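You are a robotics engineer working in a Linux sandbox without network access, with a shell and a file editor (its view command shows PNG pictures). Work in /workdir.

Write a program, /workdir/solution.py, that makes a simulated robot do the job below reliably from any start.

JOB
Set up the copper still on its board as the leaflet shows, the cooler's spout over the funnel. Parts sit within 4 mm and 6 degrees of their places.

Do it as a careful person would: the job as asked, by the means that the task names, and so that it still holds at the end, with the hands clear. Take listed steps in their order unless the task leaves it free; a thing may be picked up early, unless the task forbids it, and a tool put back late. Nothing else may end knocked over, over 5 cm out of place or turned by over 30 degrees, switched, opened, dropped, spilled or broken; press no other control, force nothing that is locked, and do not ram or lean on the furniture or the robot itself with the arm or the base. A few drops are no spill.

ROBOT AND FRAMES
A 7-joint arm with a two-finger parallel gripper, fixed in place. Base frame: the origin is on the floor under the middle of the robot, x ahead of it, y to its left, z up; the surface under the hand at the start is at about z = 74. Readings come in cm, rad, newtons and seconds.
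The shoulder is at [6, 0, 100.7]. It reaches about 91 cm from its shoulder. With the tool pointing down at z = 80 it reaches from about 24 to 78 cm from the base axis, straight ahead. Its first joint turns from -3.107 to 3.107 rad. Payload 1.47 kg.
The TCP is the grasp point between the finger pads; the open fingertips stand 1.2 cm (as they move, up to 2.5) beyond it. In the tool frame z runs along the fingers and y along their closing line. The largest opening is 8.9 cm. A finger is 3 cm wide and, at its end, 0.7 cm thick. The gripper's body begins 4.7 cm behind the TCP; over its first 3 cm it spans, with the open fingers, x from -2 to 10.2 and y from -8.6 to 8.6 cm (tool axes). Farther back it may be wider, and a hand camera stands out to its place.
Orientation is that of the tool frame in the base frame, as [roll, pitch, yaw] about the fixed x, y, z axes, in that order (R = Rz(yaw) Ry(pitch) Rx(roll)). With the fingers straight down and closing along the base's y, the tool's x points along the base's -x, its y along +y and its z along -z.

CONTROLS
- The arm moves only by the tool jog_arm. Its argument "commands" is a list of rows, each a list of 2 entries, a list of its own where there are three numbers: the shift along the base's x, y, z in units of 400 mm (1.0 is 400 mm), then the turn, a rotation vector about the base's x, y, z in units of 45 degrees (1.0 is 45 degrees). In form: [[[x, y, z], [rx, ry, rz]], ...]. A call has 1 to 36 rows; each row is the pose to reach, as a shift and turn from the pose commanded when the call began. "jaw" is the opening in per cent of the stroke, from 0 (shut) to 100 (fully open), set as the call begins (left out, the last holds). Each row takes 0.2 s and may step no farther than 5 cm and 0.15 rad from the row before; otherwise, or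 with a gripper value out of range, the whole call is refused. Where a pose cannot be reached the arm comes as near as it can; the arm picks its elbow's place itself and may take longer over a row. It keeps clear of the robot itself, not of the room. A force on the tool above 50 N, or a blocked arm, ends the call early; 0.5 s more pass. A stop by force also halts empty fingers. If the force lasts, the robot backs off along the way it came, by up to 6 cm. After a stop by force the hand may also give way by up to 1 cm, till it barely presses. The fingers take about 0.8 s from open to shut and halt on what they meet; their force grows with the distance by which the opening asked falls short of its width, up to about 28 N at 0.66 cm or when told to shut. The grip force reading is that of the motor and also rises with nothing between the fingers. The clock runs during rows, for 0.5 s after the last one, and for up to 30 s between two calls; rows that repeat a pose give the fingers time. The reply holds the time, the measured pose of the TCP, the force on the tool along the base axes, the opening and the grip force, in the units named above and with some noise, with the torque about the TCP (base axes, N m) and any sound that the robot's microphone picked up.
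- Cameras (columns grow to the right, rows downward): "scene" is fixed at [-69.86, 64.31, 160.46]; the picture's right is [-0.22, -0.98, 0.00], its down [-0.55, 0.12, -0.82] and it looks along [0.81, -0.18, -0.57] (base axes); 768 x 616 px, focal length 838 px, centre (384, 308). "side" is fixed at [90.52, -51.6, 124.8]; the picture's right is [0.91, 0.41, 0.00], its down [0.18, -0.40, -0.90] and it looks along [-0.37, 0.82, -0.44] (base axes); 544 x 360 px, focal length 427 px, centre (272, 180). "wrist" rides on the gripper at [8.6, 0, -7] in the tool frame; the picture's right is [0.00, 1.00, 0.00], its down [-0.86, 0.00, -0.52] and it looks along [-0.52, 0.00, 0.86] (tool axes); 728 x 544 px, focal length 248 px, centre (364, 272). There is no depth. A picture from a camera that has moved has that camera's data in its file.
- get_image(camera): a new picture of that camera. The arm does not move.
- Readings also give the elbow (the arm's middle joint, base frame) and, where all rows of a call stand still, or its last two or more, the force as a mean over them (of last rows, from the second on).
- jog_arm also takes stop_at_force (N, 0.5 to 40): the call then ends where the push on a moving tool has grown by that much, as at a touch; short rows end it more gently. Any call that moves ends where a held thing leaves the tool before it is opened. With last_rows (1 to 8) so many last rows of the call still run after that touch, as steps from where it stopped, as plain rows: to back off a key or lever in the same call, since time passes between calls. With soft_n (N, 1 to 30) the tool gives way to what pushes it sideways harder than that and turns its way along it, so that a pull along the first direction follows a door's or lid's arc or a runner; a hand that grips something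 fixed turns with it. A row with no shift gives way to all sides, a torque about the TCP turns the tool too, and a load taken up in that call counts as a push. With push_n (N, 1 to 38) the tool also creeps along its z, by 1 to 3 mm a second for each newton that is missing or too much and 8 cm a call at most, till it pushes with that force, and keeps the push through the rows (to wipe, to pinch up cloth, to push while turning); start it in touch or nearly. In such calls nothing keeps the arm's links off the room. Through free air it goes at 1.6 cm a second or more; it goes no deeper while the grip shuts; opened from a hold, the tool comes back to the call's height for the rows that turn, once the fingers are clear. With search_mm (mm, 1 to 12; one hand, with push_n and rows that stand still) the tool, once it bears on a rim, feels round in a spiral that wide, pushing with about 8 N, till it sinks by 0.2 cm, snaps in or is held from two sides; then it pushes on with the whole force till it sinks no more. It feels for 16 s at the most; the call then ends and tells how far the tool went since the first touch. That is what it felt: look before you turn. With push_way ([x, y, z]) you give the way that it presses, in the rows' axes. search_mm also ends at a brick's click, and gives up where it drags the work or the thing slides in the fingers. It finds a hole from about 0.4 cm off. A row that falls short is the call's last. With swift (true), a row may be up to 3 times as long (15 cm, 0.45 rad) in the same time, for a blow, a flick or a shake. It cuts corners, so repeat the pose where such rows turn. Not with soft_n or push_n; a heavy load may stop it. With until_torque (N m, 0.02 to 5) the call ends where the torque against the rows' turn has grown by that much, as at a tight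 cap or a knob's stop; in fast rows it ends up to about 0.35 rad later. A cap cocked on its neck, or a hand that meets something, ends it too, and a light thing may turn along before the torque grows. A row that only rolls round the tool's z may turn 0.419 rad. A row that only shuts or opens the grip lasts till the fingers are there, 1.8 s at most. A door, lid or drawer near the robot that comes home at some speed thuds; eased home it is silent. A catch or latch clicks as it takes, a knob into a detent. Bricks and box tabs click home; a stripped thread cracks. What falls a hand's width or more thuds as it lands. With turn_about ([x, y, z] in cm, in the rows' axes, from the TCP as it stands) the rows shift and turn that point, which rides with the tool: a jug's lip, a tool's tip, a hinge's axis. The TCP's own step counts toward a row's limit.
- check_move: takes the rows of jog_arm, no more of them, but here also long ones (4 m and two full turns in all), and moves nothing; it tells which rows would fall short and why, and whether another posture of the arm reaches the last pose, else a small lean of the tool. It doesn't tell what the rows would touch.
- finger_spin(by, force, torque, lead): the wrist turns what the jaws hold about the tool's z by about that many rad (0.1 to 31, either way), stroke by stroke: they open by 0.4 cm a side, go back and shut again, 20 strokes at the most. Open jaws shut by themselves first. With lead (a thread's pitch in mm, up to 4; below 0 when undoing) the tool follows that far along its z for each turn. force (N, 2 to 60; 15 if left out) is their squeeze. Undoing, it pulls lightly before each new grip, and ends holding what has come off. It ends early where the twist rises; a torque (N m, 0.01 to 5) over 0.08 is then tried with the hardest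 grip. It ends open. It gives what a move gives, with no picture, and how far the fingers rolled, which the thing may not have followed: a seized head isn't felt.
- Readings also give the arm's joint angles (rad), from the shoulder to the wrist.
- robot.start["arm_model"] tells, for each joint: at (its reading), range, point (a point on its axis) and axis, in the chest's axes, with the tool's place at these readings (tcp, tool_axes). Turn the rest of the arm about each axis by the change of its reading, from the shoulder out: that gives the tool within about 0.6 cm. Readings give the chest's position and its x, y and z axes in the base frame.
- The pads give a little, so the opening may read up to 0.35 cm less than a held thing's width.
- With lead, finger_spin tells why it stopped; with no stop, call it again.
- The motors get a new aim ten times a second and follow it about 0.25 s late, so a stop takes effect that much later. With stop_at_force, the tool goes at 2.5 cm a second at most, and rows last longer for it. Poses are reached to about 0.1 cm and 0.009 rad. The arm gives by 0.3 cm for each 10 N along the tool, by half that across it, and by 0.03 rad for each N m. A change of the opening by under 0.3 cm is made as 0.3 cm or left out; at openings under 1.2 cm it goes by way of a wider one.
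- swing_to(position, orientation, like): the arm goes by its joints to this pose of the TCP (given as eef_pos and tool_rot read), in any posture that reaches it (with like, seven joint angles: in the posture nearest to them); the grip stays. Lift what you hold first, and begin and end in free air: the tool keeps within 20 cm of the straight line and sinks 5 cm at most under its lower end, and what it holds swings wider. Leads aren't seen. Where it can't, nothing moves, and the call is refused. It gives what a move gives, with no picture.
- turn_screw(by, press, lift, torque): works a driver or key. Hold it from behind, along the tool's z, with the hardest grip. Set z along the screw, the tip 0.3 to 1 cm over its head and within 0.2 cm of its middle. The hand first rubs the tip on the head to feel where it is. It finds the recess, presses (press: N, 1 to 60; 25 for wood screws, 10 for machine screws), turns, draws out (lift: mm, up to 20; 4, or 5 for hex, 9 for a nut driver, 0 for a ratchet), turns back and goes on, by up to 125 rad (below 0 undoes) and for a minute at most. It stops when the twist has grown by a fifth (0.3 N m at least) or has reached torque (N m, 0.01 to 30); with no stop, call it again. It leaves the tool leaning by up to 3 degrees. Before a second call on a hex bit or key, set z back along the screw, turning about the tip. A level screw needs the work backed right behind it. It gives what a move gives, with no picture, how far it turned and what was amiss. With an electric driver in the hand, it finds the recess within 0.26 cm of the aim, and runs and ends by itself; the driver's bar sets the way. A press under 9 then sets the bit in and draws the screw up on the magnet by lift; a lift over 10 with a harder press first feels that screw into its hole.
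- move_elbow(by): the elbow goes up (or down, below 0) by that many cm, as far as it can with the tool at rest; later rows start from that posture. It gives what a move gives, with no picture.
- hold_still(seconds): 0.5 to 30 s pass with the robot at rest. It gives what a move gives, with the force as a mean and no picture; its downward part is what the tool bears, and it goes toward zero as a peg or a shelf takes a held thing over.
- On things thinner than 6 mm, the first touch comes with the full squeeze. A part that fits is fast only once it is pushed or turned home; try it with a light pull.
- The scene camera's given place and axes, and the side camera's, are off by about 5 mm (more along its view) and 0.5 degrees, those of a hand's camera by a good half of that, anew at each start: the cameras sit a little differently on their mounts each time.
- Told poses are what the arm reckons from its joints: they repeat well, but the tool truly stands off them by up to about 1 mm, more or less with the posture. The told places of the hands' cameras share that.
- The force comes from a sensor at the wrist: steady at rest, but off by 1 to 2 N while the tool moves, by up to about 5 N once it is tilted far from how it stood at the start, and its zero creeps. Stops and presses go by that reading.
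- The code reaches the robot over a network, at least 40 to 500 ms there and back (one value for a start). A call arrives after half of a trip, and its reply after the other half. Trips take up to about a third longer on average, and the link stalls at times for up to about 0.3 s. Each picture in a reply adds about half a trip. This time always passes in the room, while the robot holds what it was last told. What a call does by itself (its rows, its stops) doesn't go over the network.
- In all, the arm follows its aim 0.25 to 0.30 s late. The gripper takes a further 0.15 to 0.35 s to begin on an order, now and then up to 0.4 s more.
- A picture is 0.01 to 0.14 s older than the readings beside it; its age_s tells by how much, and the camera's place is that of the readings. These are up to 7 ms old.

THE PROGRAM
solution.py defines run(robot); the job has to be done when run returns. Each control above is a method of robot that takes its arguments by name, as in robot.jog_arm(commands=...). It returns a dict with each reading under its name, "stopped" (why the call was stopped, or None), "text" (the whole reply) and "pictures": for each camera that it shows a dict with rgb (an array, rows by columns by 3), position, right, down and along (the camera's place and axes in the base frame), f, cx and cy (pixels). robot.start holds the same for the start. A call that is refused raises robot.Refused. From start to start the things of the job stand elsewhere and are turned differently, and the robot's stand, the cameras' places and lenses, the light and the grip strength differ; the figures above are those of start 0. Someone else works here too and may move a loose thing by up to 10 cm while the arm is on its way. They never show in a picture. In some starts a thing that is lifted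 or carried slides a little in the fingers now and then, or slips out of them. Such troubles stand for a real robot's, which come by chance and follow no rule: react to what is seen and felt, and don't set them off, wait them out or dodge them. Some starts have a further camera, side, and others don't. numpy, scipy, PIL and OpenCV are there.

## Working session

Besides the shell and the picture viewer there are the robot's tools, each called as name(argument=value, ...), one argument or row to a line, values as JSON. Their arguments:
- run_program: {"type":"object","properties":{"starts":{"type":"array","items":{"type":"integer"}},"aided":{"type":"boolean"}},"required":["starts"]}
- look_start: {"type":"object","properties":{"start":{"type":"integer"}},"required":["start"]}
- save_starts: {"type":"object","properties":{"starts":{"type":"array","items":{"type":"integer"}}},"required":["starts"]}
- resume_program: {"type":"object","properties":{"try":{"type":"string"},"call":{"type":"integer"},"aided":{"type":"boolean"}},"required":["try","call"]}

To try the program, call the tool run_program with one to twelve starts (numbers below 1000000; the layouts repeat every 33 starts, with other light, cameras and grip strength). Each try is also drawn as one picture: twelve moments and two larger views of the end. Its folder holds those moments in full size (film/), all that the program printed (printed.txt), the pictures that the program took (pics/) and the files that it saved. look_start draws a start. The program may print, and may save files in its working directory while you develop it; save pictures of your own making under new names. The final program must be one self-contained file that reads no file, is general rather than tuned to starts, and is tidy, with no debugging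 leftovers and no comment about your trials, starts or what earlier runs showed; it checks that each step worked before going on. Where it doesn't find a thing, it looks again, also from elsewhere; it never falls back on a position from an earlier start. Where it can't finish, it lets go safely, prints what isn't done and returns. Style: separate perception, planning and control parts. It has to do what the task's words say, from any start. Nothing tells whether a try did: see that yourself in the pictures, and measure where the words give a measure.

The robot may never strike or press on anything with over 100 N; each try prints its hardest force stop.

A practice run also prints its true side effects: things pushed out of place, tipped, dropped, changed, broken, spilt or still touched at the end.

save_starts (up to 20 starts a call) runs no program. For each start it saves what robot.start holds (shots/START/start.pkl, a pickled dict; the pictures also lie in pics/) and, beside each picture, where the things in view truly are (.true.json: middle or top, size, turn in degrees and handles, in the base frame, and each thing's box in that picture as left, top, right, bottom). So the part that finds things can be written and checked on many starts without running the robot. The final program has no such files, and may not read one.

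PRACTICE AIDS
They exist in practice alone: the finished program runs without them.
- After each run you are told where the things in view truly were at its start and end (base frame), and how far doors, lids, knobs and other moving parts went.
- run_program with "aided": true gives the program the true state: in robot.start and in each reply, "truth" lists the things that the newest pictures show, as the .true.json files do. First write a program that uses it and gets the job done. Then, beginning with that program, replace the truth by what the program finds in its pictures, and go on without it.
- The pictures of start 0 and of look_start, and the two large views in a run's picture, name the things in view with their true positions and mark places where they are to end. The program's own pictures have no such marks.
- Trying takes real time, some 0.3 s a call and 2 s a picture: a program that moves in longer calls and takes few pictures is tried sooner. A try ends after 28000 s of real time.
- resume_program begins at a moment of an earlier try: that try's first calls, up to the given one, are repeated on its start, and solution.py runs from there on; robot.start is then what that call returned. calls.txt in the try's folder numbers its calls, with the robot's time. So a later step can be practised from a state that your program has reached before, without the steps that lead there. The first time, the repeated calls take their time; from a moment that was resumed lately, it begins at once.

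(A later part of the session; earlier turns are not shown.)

```bash
cd /workdir; cat src/a_head.py src/b_shapes.py
```

```text
"""Sets up the copper still on its board, in the order of the leaflet.

Lengths are in cm and angles in rad. A pose is a 4 x 4 matrix; a part's own frame has its
origin in the middle of its foot and z along its axis. The file has five sections: geometry,
the parts, perception, planning and control.
"""
from contextlib import suppress
from copy import copy
from dataclasses import dataclass, field, replace
from functools import cached_property
from itertools import islice

import cv2
import numpy as np
from scipy.ndimage import maximum_filter
from scipy.spatial.transform import Rotation

# ======================================================================================
# Geometry
# ======================================================================================

UP = np.array([0.0, 0.0, 1.0])
BENCH = 74.0


def rot_x(a):
    c, s = np.cos(a), np.sin(a)
    return np.array([[1, 0, 0], [0, c, -s], [0, s, c]])


def rot_y(a):
    c, s = np.cos(a), np.sin(a)
    return np.array([[c, 0, s], [0, 1, 0], [-s, 0, c]])


def rot_z(a):
    c, s = np.cos(a), np.sin(a)
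    return np.array([[c, -s, 0], [s, c, 0], [0, 0, 1]])


def rot_of(vector):
    return cv2.Rodrigues(np.asarray(vector, float))[0]


def vector_of(rotation):
    return Rotation.from_matrix(rotation).as_rotvec()


def pose(place=(0, 0, 0), rotation=None):
    result = np.eye(4)
    result[:3, 3] = place
    if rotation is not None:
        result[:3, :3] = rotation
    return result


def poses(places, rotations):
    result = np.tile(np.eye(4), (len(places), 1, 1))
    result[:, :3, 3], result[:, :3, :3] = places, rotations
    return result


def inverse(frame):
    back = frame[:3, :3].T
    return pose(-back @ frame[:3, 3], back)


def apply(frame, points):
    return np.asarray(points, float) @ frame[:3, :3].T + frame[:3, 3]


def apply_each(frames, points):
    """The same points in each of many frames."""
    return points @ frames[..., :3, :3].swapaxes(-1, -2) + frames[..., None, :3, 3]


def shifted(frames, by):
    result = np.array(frames) + np.zeros(np.shape(by)[:-1] + (1, 1))
    result[..., :3, 3] += by
    return result


def turned(frame, rotation, pivot):
    """The frame after a turn about a point, both given in the outer frame."""
    return pose(pivot + rotation @ (frame[:3, 3] - pivot), rotation @ frame[:3, :3])


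def unit(vectors):
    return vectors / np.maximum(np.linalg.norm(vectors, axis=-1, keepdims=True), 1e-9)


def wrap(angle, period=2 * np.pi):
    return (angle + period / 2) % period - period / 2


def heading(vector):
    return float(np.arctan2(vector[1], vector[0]))


def yaw_of(frame):
    return heading(frame[:3, 0])


def lean_of(frame):
    return float(np.arccos(np.clip(frame[2, 2], -1, 1)))


def is_tipped(frame):
    return lean_of(frame) > 0.5


def rotation_between(a, b):
    axis = np.cross(a, b)
    return rot_of(unit(axis) * np.arctan2(np.linalg.norm(axis), a @ b))


def spread(count):
    """Evenly spaced fractions strictly between 0 and 1."""
    count = max(1, int(round(count)))
    return (np.arange(count) + 0.5) / count


def grid(*axes):
    return np.stack(np.meshgrid(*axes, indexing='ij'), -1).reshape(-1, len(axes))


def steps(reach, step):
    count = int(round(reach / step))
    return np.arange(-count, count + 1) * step


def circle(radius, height, count):
    a = 2 * np.pi * spread(count)
    return np.c_[radius * np.cos(a), radius * np.sin(a), np.full(len(a), height)]


def outline_of(places):
    return cv2.convexHull(np.float32(places[:, :2]))[:, 0]


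def depth_in(outline, places):
    """For each place, how far it lies inside a convex outline."""
    sides = unit(np.roll(outline, -1, 0) - outline)
    offsets = places[:, None, :2] - outline
    return (sides[:, 0] * offsets[..., 1] - sides[:, 1] * offsets[..., 0]).min(1)


def along_outline(outline, spacing):
    corners = np.array(outline, float)
    return np.vstack([np.linspace(a, b, int(np.ceil(np.linalg.norm(b - a) / spacing)), endpoint=False)
                      for a, b in zip(corners, np.roll(corners, -1, 0))])


class Lathe:
    """A turned solid. Its profile runs up the outside and back down the inside.

    A profile point is (radius, height, colour of the face that follows[, 'edge']).
    """

    CELL = 0.02

    def __init__(self, profile, at=(0, 0, 0), outlined=True):
        self.rz = np.array([p[:2] for p in profile], float)
        self.colours = [p[2] for p in profile]
        self.creases = [p[:2] for p in profile if len(p) > 3]
        self.at = np.array(at, float)
        self.outlined = outlined
        self.steps = np.roll(self.rz, -1, 0) - self.rz
        self.normals = unit(self.steps[:, ::-1] * [1, -1])
        raster = np.zeros((self.rz.max(0)[::-1] / self.CELL).astype(int) + 4, np.uint8)
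        cv2.fillPoly(raster, [np.round((self.rz / self.CELL + [0, 1]) * 16).astype(np.int32)], 1, shift=4)
        outside, inside = (cv2.distanceTransform(r, cv2.DIST_L2, cv2.DIST_MASK_PRECISE) for r in (1 - raster, raster))
        self.raster = (outside - np.maximum(inside - 1, 0)) * self.CELL

    def distance(self, points):
        p = points - self.at
        col = (np.hypot(p[..., 0], p[..., 1]) / self.CELL + 0.5).astype(int)
        row = (p[..., 2] / self.CELL + 1.5).astype(int)
        rows, cols = self.raster.shape
        near_row, near_col = np.clip(row, 0, rows - 1), np.minimum(col, cols - 1)
        within = self.raster[near_row, near_col]
        return np.where(within < 0, within, np.hypot(within, self.CELL * np.hypot(row - near_row, col - near_col)))

    def edges(self, eye, spacing):
        points, tangents = [np.zeros((0, 3))], [np.zeros((0, 3))]
        for radius, height in self.creases:
            ring = circle(radius, height, max(8, 2 * np.pi * radius / spacing))
            points.append(ring)
            tangents.append(np.c_[-ring[:, 1], ring[:, 0], 0 * ring[:, 0]] / radius)
        if self.outlined:
            p, t = self._contour(eye - self.at, spacing)
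            points.append(p)
            tangents.append(t)
        return np.vstack(points) + self.at, np.vstack(tangents)

    def _contour(self, eye, spacing):
        """Where the line of sight grazes the rounded outside."""
        top = int(np.argmax(self.rz[:, 1]))
        faces = [i for i in range(top) if self.steps[i, 1] > 0.05]
        normals = self.normals[faces]
        ends = []
        for k, i in enumerate(faces):
            pair = []
            for j in (k - 1, k + 1):
                smooth = 0 <= j < len(faces) and abs(faces[j] - i) == 1 and normals[j] @ normals[k] > 0.85
                pair.append(unit(normals[j] + normals[k]) if smooth else normals[k])
            ends.append(pair)
        share = np.linspace(0, 1, 25)[None, :, None]
        ends = np.array(ends)
        normal = ends[:, :1] * (1 - share) + ends[:, 1:] * share
        r, z = np.moveaxis(self.rz[faces][:, None] + self.steps[faces][:, None] * share, -1, 0)
        cosine = (normal[..., 0] * r - normal[..., 1] * (eye[2] - z)) / (
            normal[..., 0] * max(np.hypot(eye[0], eye[1]), 1e-3))
        grazed = np.abs(cosine) < 1
        points, tangents = [], []
        for side in (-1, 1):
            a = heading(eye) + side * np.arccos(np.clip(cosine, -1, 1))
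            curve = np.stack([r * np.cos(a), r * np.sin(a), z], -1)
            length = np.linalg.norm(np.diff(curve, axis=1), axis=-1) * (grazed[:, 1:] & grazed[:, :-1])
            count = np.floor(np.cumsum(length) / spacing + 0.5)
            chosen = (np.diff(count, prepend=0) > 0).reshape(length.shape)
            outward = np.stack([normal[..., 0] * np.cos(a), normal[..., 0] * np.sin(a), normal[..., 1]], -1)
            points.append(curve[:, 1:][chosen])
            tangents.append(unit(np.cross(outward[:, 1:][chosen], points[-1] - eye)))
        return np.vstack(points), np.vstack(tangents)

    def skin(self, spacing):
        for start, step, normal, colour in zip(self.rz, self.steps, self.normals, self.colours):
            if colour:
                for share in spread(np.linalg.norm(step) / spacing):
                    radius, height = start + share * step
                    ring = circle(radius, height, max(3, 2 * np.pi * radius / spacing))
                    yield ring + self.at, ring * [1, 1, 0] / radius * normal[0] + UP * normal[1], colour


class Tube:
    """A round tube along a line of points."""

    def __init__(self, line, radius, colour):
        self.line, self.radius, self.colour = np.array(line, float), radius, colour

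    def distance(self, points):
        nearest = np.full(points.shape[:-1], np.inf)
        for start, step in zip(self.line, np.diff(self.line, axis=0)):
            share = np.clip((points - start) @ step / (step @ step), 0, 1)
            nearest = np.minimum(nearest, np.linalg.norm(points - start - share[..., None] * step, axis=-1))
        return nearest - self.radius

    def _axis(self, spacing):
        steps = np.diff(self.line, axis=0)
        run = np.r_[0, np.cumsum(np.linalg.norm(steps, axis=1))]
        at = spread(run[-1] / spacing) * run[-1]
        index = np.searchsorted(run, at) - 1
        along = unit(steps)[index]
        return self.line[index] + along * (at - run[index])[:, None], along

    def edges(self, eye, spacing):
        axis, along = self._axis(spacing)
        side = self.radius * unit(np.cross(along, axis - eye))
        return np.vstack([axis + side, axis - side]), np.vstack([along, along])

    def skin(self, spacing):
        axis, along = self._axis(spacing)
        first = unit(np.cross(along, [0.01, 1, 0.01]))
        for normal in (first, -first, np.cross(along, first), -np.cross(along, first)):
            yield axis + self.radius * normal, normal, self.colour


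class Block:
    """A box, given by two opposite corners and a turn about the origin.

    `edged` names the edges that show in a picture: 'all', 'top' or 'upright'.
    """

    def __init__(self, low, high, colour, edged='all', rotation=np.eye(3)):
        self.low, self.size = np.array(low, float), np.subtract(high, low)
        self.colour, self.edged, self.rotation = colour, edged, rotation

    def distance(self, points):
        beyond = np.abs(points @ self.rotation - self.low - self.size / 2) - self.size / 2
        return np.linalg.norm(np.maximum(beyond, 0), axis=-1) + np.minimum(beyond.max(-1), 0)

    def _point(self, shares):
        return (self.low + self.size * shares) @ self.rotation.T

    def edges(self, eye, spacing):
        points, tangents = [], []
        for axis in {'all': (0, 1, 2), 'top': (0, 1), 'upright': (2,)}[self.edged]:
            share = spread(self.size[axis] / spacing)
            for corner in ((0, 1), (1, 1)) if self.edged == 'top' else ((0, 0), (0, 1), (1, 0), (1, 1)):
                points.append(self._point(np.insert(np.tile(np.array(corner, float), (len(share), 1)), axis, share, 1)))
                tangents.append(np.tile(self.rotation[:, axis], (len(share), 1)))
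        return np.vstack(points), np.vstack(tangents)

    def skin(self, spacing):
        for axis in range(3):
            flat = grid(*[spread(self.size[k] / spacing) for k in range(3) if k != axis])
            for side in (0, 1):
                normal = self.rotation[:, axis] * (2 * side - 1)
                yield self._point(np.insert(flat, axis, side, 1)), np.tile(normal, (len(flat), 1)), self.colour


class Shape:
    """The solids of one thing, and what an eye sees of them."""

    def __init__(self, *solids):
        self.solids = solids
        self._skins = {}
        points = self.skin(0.5)[0]
        self.middle = (points.min(0) + points.max(0)) / 2
        self.size = float(np.linalg.norm(points - self.middle, axis=1).max()) + 0.2
        self.grain = max(float(np.sqrt(len(points) / 1600)), 0.24)

    def skin(self, spacing):
        """Points spread over the surface, with their normals and colour names."""
        if spacing not in self._skins:
            patches = [patch for solid in self.solids for patch in solid.skin(spacing)]
            self._skins[spacing] = (np.vstack([p[0] for p in patches]), np.vstack([p[1] for p in patches]),
                                    np.concatenate([[p[2]] * len(p[0]) for p in patches]))
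        return self._skins[spacing]

    def distance(self, points):
        return np.min([solid.distance(points) for solid in self.solids], axis=0)

    @cached_property
    def body_and_limbs(self):
        """The round solids and the others, as two shapes."""
        return [Shape(*[solid for solid in self.solids if isinstance(solid, Lathe) == kind]) for kind in (True, False)]

    def marks(self, frames):
        """Numbers that differ between two poses by about as far as the shape's points do."""
        return np.concatenate([apply_each(frames, self.middle[None])[..., 0, :],
                               0.6 * self.size * frames[..., :3, 0], 0.4 * self.size * frames[..., :3, 2]], axis=-1)

    def hides(self, points, eye, step=0.12):
        """For each point, whether the shape lies between it and the eye."""
        sight = unit(eye - points)
        closest = ((self.middle - points) * sight).sum(1)
        miss = np.linalg.norm(points + closest[:, None] * sight - self.middle, axis=1)
        near = np.flatnonzero((miss < self.size) & (closest > -self.size))
        hidden = np.zeros(len(points), bool)
        if len(near):
            first = np.maximum(closest[near] - self.size, 0.1)
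            run = first[:, None] + np.arange(0, 2 * self.size, max(step, self.size / 60))
            probes = points[near, None] + run[..., None] * sight[near, None]
            hidden[near] = (self.distance(probes) < -0.015).any(1)
        return hidden

    def outline(self, eye, spacing):
        """The visible edge points and their tangents."""
        found = [solid.edges(eye, spacing) for solid in self.solids]
        points, tangents = np.vstack([f[0] for f in found]), np.vstack([f[1] for f in found])
        seen = ~self.hides(points, eye)
        return points[seen], tangents[seen]

    def faces(self, eye, spacing):
        """The visible skin points and their colour names."""
        points, normals, colours = self.skin(spacing)
        facing = (normals * unit(eye - points)).sum(1)
        chosen = np.flatnonzero(facing > 0.1 + 0.9 * (np.arange(len(points)) * 0.618 % 1) ** 2)
        chosen = chosen[~self.hides(points[chosen], eye, 0.2)]
        return points[chosen], colours[chosen]


# ======================================================================================
# The parts
# ======================================================================================

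E = 'edge'
LEGS = np.radians([45, 135, 225, 315])


def board_ring(along, inner, outer):
    return Lathe([(inner - 0.15, 1.6, None), (outer, 1.6, None), (outer, 2.2, 'brass', E), (inner, 2.2, None, E)],
                 at=(along, 0, 0), outlined=False)


def rack_hole(along, radius):
    return Lathe([(0, 1.5, None), (radius, 1.5, None), (radius, 1.6, None, E), (0, 1.6, None)], at=(along, 0, 0), outlined=False)


SHAPES = {
    'board': Shape(Block((-20, -7.5, 0), (20, 7.5, 1.55), 'wood', 'top'),
                   board_ring(-12.5, 5.85, 6.2), board_ring(-12.5, 2.75, 3.1),
                   board_ring(7.0, 4.2, 4.58), board_ring(15.7, 2.75, 3.1)),
    'burner': Shape(Lathe([
        (0, 0, 'brass'), (2.5, 0, 'brass', E), (2.5, 2.5, 'brass'), (2.45, 2.75, 'brass'), (2.25, 3.05, 'brass'),
        (1.7, 3.45, 'brass'), (1.2, 3.65, 'brass'), (1.2, 4.2, 'brass', E), (0.9, 4.2, None, E), (0.7, 3.8, None),
        (0.7, 2.5, None), (0, 2.5, None)])),
    'wick': Shape(Lathe([
        (0, 0, 'brass'), (0.6, 0, 'brass', E), (0.6, 1.4, 'brass'), (1.1, 1.4, 'brass', E), (1.1, 2.4, 'brass', E),
        (0.42, 2.6, 'cotton', E), (0.44, 3.42, 'cotton', E), (0, 3.5, None)])),
    'stand': Shape(
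        Lathe([(4.88, 0, None, E), (5.6, 0, 'iron', E), (5.6, 0.6, 'iron', E), (4.88, 0.6, 'iron', E)], outlined=False),
        Lathe([(4.0, 7.2, None, E), (5.6, 7.2, 'iron', E), (5.6, 7.8, 'iron', E), (4.15, 7.8, 'iron', E), (4.0, 7.6, 'iron')],
              outlined=False),
        *[Block((4.92, -0.45, 0.6), (5.5, 0.45, 7.2), 'iron', 'upright', rot_z(a)) for a in LEGS]),
    'dish': Shape(Lathe([
        (0, 0, 'clay'), (3.9, 0, 'clay'), (3.9, 0.6, 'clay'), (5.6, 0.6, 'clay'), (5.8, 0.9, 'clay'), (5.8, 2.0, 'clay', E),
        (5.37, 2.0, 'clay', E), (4.7, 1.0, 'clay', E), (0, 1.0, None)])),
    'pot': Shape(Lathe([
        (0, 0, 'copper'), (4.2, 0, 'copper'), (5.27, 1.3, 'copper'), (5.8, 2.9, 'copper'), (5.8, 3.5, 'copper'), (5.6, 4.45, 'copper'),
        (4.6, 6.0, 'copper'), (2.9, 7.1, 'copper', E), (2.9, 8.4, 'copper', E), (2.65, 8.4, 'lining', E),
        (2.55, 6.9, 'lining'), (0, 6.9, None)])),
    'column': Shape(Lathe([
        (1.97, 0, 'copper'), (2.3, 0, 'copper', E), (2.5, 0.3, 'copper'), (2.5, 1.1, 'copper'), (2.9, 1.15, 'copper', E),
        (2.9, 5.8, 'copper', E), (2.65, 5.8, 'lining', E), (2.55, 1.65, 'lining'), (1.97, 1.65, 'lining')])),
    'basket': Shape(Lathe([
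        (0, 0, 'steel'), (2.45, 0, 'steel', E), (2.45, 2.65, 'lavender', E), (0.3, 2.65, 'steel'), (0.3, 4.55, 'steel'),
        (0.7, 4.6, 'steel', E), (0.7, 5.8, 'steel', E), (0.5, 6.0, 'steel', E), (0, 6.0, None)])),
    'helmet': Shape(Lathe([
        (0, 0, 'copper'), (2.35, 0, 'copper', E), (2.5, 0.3, 'copper'), (2.5, 1.1, 'copper'), (2.88, 1.1, 'copper'),
        (2.88, 1.65, 'copper'), (3.42, 2.5, 'copper'), (3.6, 3.25, 'copper'), (3.37, 4.1, 'copper'), (2.55, 5.05, 'copper'),
        (1.15, 5.9, 'copper', E), (1.15, 7.4, 'copper', E), (0.9, 7.4, 'lining', E), (0.72, 7.0, 'lining'),
        (0.72, 5.45, 'lining'), (0, 5.45, None)])),
    'flask': Shape(Lathe([
        (0, 0, 'glass'), (2.3, 0, 'glass'), (2.5, 0.3, 'glass'), (2.52, 0.8, 'lavender', E), (2.52, 2.2, 'glass', E),
        (2.5, 2.4, 'glass'), (2.4, 2.8, 'glass'), (2.1, 3.3, 'glass'), (1.6, 3.85, 'glass'), (1.2, 4.3, 'glass'),
        (1.2, 5.6, 'glass', E), (0.9, 5.6, 'glass', E), (0.9, 4.3, 'glass'), (0, 4.3, None)])),
    'funnel': Shape(Lathe([
        (0.4, 0, 'white'), (0.82, 0, 'white', E), (0.82, 1.5, None), (1.2, 1.5, 'white'), (2.2, 3.0, 'white', E), (2.2, 3.8, 'white', E),
        (1.88, 3.8, 'white', E), (1.88, 3.2, 'white'), (0.45, 1.55, None)])),
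    'pedestal': Shape(Lathe([
        (0, 0, 'beech'), (4.0, 0, 'beech', E), (4.0, 1.0, 'beech', E), (2.4, 1.8, 'beech'), (2.1, 2.2, 'beech'),
        (2.1, 7.0, 'beech'), (2.5, 7.4, 'beech'), (4.0, 8.1, 'beech', E), (4.0, 9.2, 'beech', E), (3.22, 9.2, 'beech', E),
        (2.92, 8.5, 'beech'), (0, 8.5, None)])),
    'bucket': Shape(
        Lathe([(0, 0, 'copper'), (2.8, 0, 'copper'), (2.8, 0.6, 'copper'), (3.96, 0.68, 'copper', E),
               (4.6, 8.6, 'copper', E), (4.28, 8.6, 'lining', E), (3.65, 1.0, 'lining'), (0, 1.0, None)]),
        Tube([(4.1, 0, 2.2), (8.2, 0, 2.15), (8.8, 0, 1.5), (8.75, 0, 0.5)], 0.35, 'brass')),
    'coil': Shape(
        Lathe([(0, 0, 'copper'), (3.55, 0, 'copper', E), (3.55, 0.4, 'copper', E), (0, 0.4, None)], outlined=False),
        Lathe([(2.25, 0.5, None), (3.0, 0.5, 'copper'), (3.0, 6.3, 'copper'), (2.25, 6.3, 'copper')], outlined=False),
        Lathe([(0, 6.3, None), (0.5, 6.3, 'copper'), (0.5, 9.2, None), (1.15, 9.7, 'brass', E), (1.15, 11.6, 'brass', E),
               (0.9, 11.6, 'brass', E), (0.72, 11.2, None), (0.72, 9.8, None), (0, 9.8, None)])),
    'pipe': Shape(
        Tube([(-8.7, 0, 8.87), (-3.5, 0, 10.6), (4.2, 0, 8.92), (8.7, 0, 6.45), (9.73, 0, 4.5), (9.75, 0, 1.7)], 0.6, 'copper'),
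        Lathe([(0, 5.8, None), (0.6, 5.8, None), (0.6, 7.0, None), (1.15, 7.0, 'brass'), (1.15, 7.3, 'brass', E), (1.0, 7.3, 'brass'), (1.0, 10.6, 'brass', E),
               (0.55, 10.6, None, E), (0.5, 9.0, None), (0, 9.0, None)], at=(-9.75, 0, 0)),
        Lathe([(0, 0, None), (0.6, 0, None), (0.6, 1.2, None), (1.15, 1.2, 'brass', E), (1.15, 1.65, 'brass', E), (0, 1.65, None)], at=(9.75, 0, 0), outlined=False)),
    'thermometer': Shape(Lathe([
        (0, 0, 'steel'), (0.38, 0, 'steel'), (0.38, 1.6, 'steel'), (0.75, 1.6, 'steel'), (0.75, 2.4, 'steel'),
        (1.6, 2.4, 'steel', E), (1.6, 3.5, 'steel', E), (1.42, 3.53, 'white', E), (0, 3.53, None)])),
    'cradle': Shape(Block((-8.1, -1.6, -0.4), (8.3, 1.6, 0.4), 'oak', 'top'),
                    Block((-11.4, -1.6, -0.4), (-8.1, 1.6, 7.0), 'oak'),
                    Block((8.3, -1.6, -0.4), (11.5, 1.6, 1.2), 'oak', 'top')),
    'rack': Shape(Block((-7.5, -2, 0), (7.5, 2, 1.6), 'oak', 'top'), rack_hole(-5, 0.7), rack_hole(0, 0.42), rack_hole(5, 0.9)),
    'leaflet': Shape(Block((-21.1, 0, -0.2), (21.1, 30.0, 0.1), 'paper', 'top', rot_x(np.radians(60.5)))),
}

# Mean and spread of log(red / green), log(blue / green) and log(brightness), less those of the bench.
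COLOURS = {
    'bench': ((0.0, 0.0, -0.1), (0.035, 0.035, 0.3)),
    'beech': ((0.25, -0.45, 0.38), (0.07, 0.08, 0.35)),
    'brass': ((0.25, -0.65, -0.4), (0.13, 0.28, 0.55)),
    'deep brass': ((0.5, -1.25, -1.05), (0.1, 0.27, 0.35)),
    'glinting brass': ((0.04, -0.22, 0.78), (0.05, 0.1, 0.22)),
    'clay': ((0.49, -0.37, 0.15), (0.07, 0.08, 0.3)),
    'copper': ((0.54, -0.45, -0.7), (0.2, 0.27, 0.55)),
    'cotton': ((0.08, -0.16, 0.35), (0.045, 0.08, 0.3)),
    'glass': ((-0.07, 0.1, -0.4), (0.08, 0.08, 0.35)),
    'iron': ((0.04, -0.01, -0.8), (0.05, 0.05, 0.28)),
    'lavender': ((0.13, 0.29, 0.0), (0.06, 0.1, 0.45)),
    'lining': ((0.28, -0.17, -0.95), (0.17, 0.14, 0.45)),
    'oak': ((0.4, -0.38, -0.15), (0.06, 0.09, 0.38)),
    'paper': ((0.04, -0.07, 0.7), (0.07, 0.09, 0.3)),
    'steel': ((0.0, 0.0, -0.3), (0.06, 0.06, 0.6)),
    'white': ((0.03, -0.05, 0.62), (0.06, 0.08, 0.35)),
    'wood': ((0.43, -0.37, -0.5), (0.07, 0.11, 0.3)),
}

SPINS = 24
TILTS = tuple(np.radians([0, 10, -10, 20, -20, 30, -30, 38, -38, 45, -45, 52, -52, 60, -60, 68, -68, 78, -78,
                          90, -90, 105, -105, 120, -120, 135, -135, 150, -150, 165, 180]))
PLACE_TOLERANCE = 0.4
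TURN_TOLERANCE = np.radians(4.5)


@dataclass
class Grip:
    """Where a part is held: the pads, `width` apart along the y of `axes`, bear along the line `band`.

    `fold` tells how many turns about its axis leave the part the same, `spins` at how many it can be
    taken. The hand may turn about the closing line by `tilts` and lean sideways by `rolls`, and the
    band may lie up to `offset` from the pads' middle. In a `pinch` the fingers hold a wall, from which
    the part may `sag`. With `deeper`, they go on by up to that much, until they touch.
    """
    width: float
    band: tuple
    fold: int = SPINS
    spins: int = SPINS
    axes: np.ndarray = field(default_factory=lambda: np.eye(3))
    tilts: tuple = TILTS
    rolls: tuple = (0,)
    roll_axis: tuple = (1, 0, 0)
    offset: float = 0.0
    pinch: bool = False
    sag: float = 0.0
    deeper: float = 0.0


def across(radius, low, high, **more):
    """A grip across a round stretch of a part."""
    return Grip(2 * radius, ((0, 0, low), (0, 0, high)), offset=1.0, **more)


def on_wall(width, low, high, roll, **more):
    """A pinch of a wall, between two of its (radius, height) points."""
    return Grip(width, ((0, *low), (0, *high)), rolls=(roll,), pinch=True, **more)


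def in_bend(start, end):
    """A grip on the pipe between two of its (x, z) points, with the fingers closing in the plane of its bend."""
    ends = np.insert([start, end], 1, 0.0, axis=1)
    along = unit(ends[1] - ends[0])
    axes = np.c_[(0, 1, 0), np.cross(along, (0, 1, 0)), along]
    return Grip(1.2, tuple(ends @ axes), fold=1, spins=1, axes=axes, offset=1.0, deeper=0.3)


@dataclass(eq=False)
class Step:
    """One step of the leaflet: `part` is lowered by `entry` into its place on `base`.

    `place` is given in the board's frame. `play` is how far the part can be off its base's axis.
    `spares` are further grips, for a part that has fallen over. A step with a `spot` sets the part
    aside there instead.
    """
    part: str
    base: str
    place: tuple
    entry: float
    grip: Grip
    play: float = 0.0
    spares: tuple = ()
    spot: np.ndarray = None

    @property
    def rise(self):
        """How high over its place the part is lined up."""
        return self.entry + 2.0

    @property
    def bases(self):
        return () if self.spot is not None else (self.base, 'coil') if self.part == 'pipe' else (self.base,)

    @property
    def socketed(self):
        """Whether the part has to find its way into something: its seat, or the pipe's cradle."""
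        return self.spot is None or (self.part == 'pipe' and not is_tipped(self.spot))

    def aside(self, spot):
        return replace(self, entry=1.5, spot=spot)


STILL, COOLER, RECEIVER = -12.5, 7.0, 15.7
AT_LEGS = {'fold': 4, 'spins': 4, 'axes': rot_z(LEGS[0])}
STEPS = [
    Step('burner', 'board', (STILL, 0, 1.6), 0.6, across(2.5, 0.3, 2.5)),
    Step('wick', 'burner', (STILL, 0, 4.4), 1.4, across(1.1, 1.4, 2.4), spares=(across(0.6, 0, 1.3),)),
    Step('stand', 'board', (STILL, 0, 1.6), 6.3, on_wall(1.9, (4.65, 7.2), (4.65, 7.8), -0.045, **AT_LEGS),
         spares=(Grip(0.9, ((5.2, 0, 2.5), (5.2, 0, 5.3)), offset=1.0, **AT_LEGS),)),
    Step('dish', 'stand', (STILL, 0, 8.8), 0.6, on_wall(1.15, (5.1, 0.88), (5.62, 1.9), -0.47, sag=0.13, deeper=0.5)),
    Step('pot', 'dish', (STILL, 0, 9.8), 1.0, across(2.95, 7.1, 8.4), play=0.2),
    Step('column', 'pot', (STILL, 0, 17.0), 1.1, across(2.9, 1.2, 5.8)),
    Step('basket', 'column', (STILL, 0, 18.6), 4.2, across(0.7, 4.6, 5.8), spares=(across(2.45, 0.2, 2.5),)),
    Step('helmet', 'column', (STILL, 0, 21.6), 3.0, across(1.15, 5.9, 7.4), spares=(across(3.6, 2.8, 3.7),)),
    Step('flask', 'board', (RECEIVER, 0, 1.6), 0.6, across(1.2, 4.3, 5.6), spares=(across(2.52, 0.5, 2.3),)),
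    Step('funnel', 'flask', (RECEIVER, 0, 5.7), 1.5, across(2.2, 3.0, 3.8), spares=(across(0.82, 0, 1.5),)),
    Step('pedestal', 'board', (COOLER, 0, 1.6), 0.6, across(4.0, 8.1, 9.2), spares=(across(2.1, 3.0, 6.2),)),
    Step('bucket', 'pedestal', (COOLER, 0, 10.2), 0.6, on_wall(0.7, (4.2, 6.0), (4.4, 8.6), -0.08, fold=1),
         spares=(across(4.08, 0.8, 2.2, fold=1),)),
    Step('coil', 'bucket', (COOLER, 0, 11.3), 7.6, across(1.15, 9.7, 11.6), spares=(across(3.0, 2.5, 6.0),)),
    Step('pipe', 'helmet', ((STILL + COOLER) / 2, 0, 21.7), 1.2,
         Grip(1.2, ((-2.6, 0, 10.4), (1.4, 0, 9.53)), fold=1, spins=1,
              rolls=tuple(np.radians([0, 15, -15, 30, -30, 45, -45])), roll_axis=(0.977, 0, -0.213)),
         spares=(in_bend((1.4, 9.53), (-2.6, 10.4)), in_bend((-7.4, 9.3), (-4.2, 10.37)), in_bend((8.0, 6.83), (4.9, 8.54)))),
    Step('thermometer', 'pipe', (STILL, 0, 30.75), 1.6, across(1.6, 2.4, 3.5), spares=(across(0.38, 0, 1.6),)),
]
STEP_OF = {step.part: step for step in STEPS}


def has_yaw(name):
    return name not in STEP_OF or STEP_OF[name].grip.fold < SPINS


def rests_of(name):
    """The poses in which a part can lie on a level top when it is not upright."""
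    points = SHAPES[name].skin(0.25)[0]
    leans = np.radians(np.arange(-180 * has_yaw(name), 182, 2))
    ups = np.c_[0 * leans, np.sin(leans), np.cos(leans)]
    heights = -(points @ ups.T).min(0)
    found = []
    for shift in (0, -0.4, 0.4):
        weight_height = heights + ups @ (points.mean(0) + shift * UP)
        for index in np.flatnonzero(maximum_filter(-weight_height, 9, mode='mirror') == -weight_height):
            if all(abs(wrap(leans[index] - other)) > 0.2 for other in [0, *leans[found]]):
                found.append(index)
    nearby = np.array([rot_of([x, y, 0]) for x, y in grid(*[steps(0.14 * (name == 'pipe'), 0.01)] * 2)])
    options = [nearby @ rot_x(leans[index]) for index in found]
    return [laid(name, min(near, key=lambda turn: ((points.mean(0) - points) @ turn[2]).max())) for near in options]


def laid(name, rotation):
    """The pose of a part that is turned like this and touches a level top."""
    return pose(-(SHAPES[name].skin(0.25)[0] @ rotation[2]).min() * UP, rotation)


def seat_of(step, things):
    """Where a part has to go, given where the things under it truly are."""
    if step.spot is not None:
        return step.spot
    seat = things['board'] @ pose(step.place)
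    if step.part == 'pipe':
        head, foot = apply(things['helmet'], [0, 0, 7.4]), apply(things['coil'], [0, 0, 11.6])
        return pose(np.r_[(head + foot)[:2] / 2, seat[2, 3]], rot_z(heading(foot - head)))
    if step.base != 'board':
        socket = apply(things[step.base], np.subtract(step.place, STEP_OF[step.base].place))
        off = (socket - seat[:3, 3])[:2]
        seat[:2, 3] += unit(off) * max(0.0, np.linalg.norm(off) - step.play)
    return seat


def misfit(step, things):
    """How far a part is from its place, as a share of what is allowed."""
    if any(name not in things for name in (step.part, 'board', *step.bases)):
        return np.inf
    error = inverse(seat_of(step, things)) @ things[step.part]
    turn = abs(yaw_of(error)) if step.grip.fold == 1 else 0.0
    return max(np.linalg.norm(error[:3, 3]) / PLACE_TOLERANCE, max(lean_of(error), turn) / TURN_TOLERANCE)


def has_seat(step, things):
    """Whether all that bears a part is about in its place."""
    return 'board' in things and all(base == 'board' or misfit(STEP_OF[base], things) < 3 for base in step.bases)


def steps_left(things, lenient=()):
    """The steps whose parts are not in place, or rest on parts that are not."""
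    left = []
    for step in STEPS:
        if misfit(step, things) > 1 + (step.part in lenient) or any(other.part in step.bases for other in left):
            left.append(step)
    return left
```

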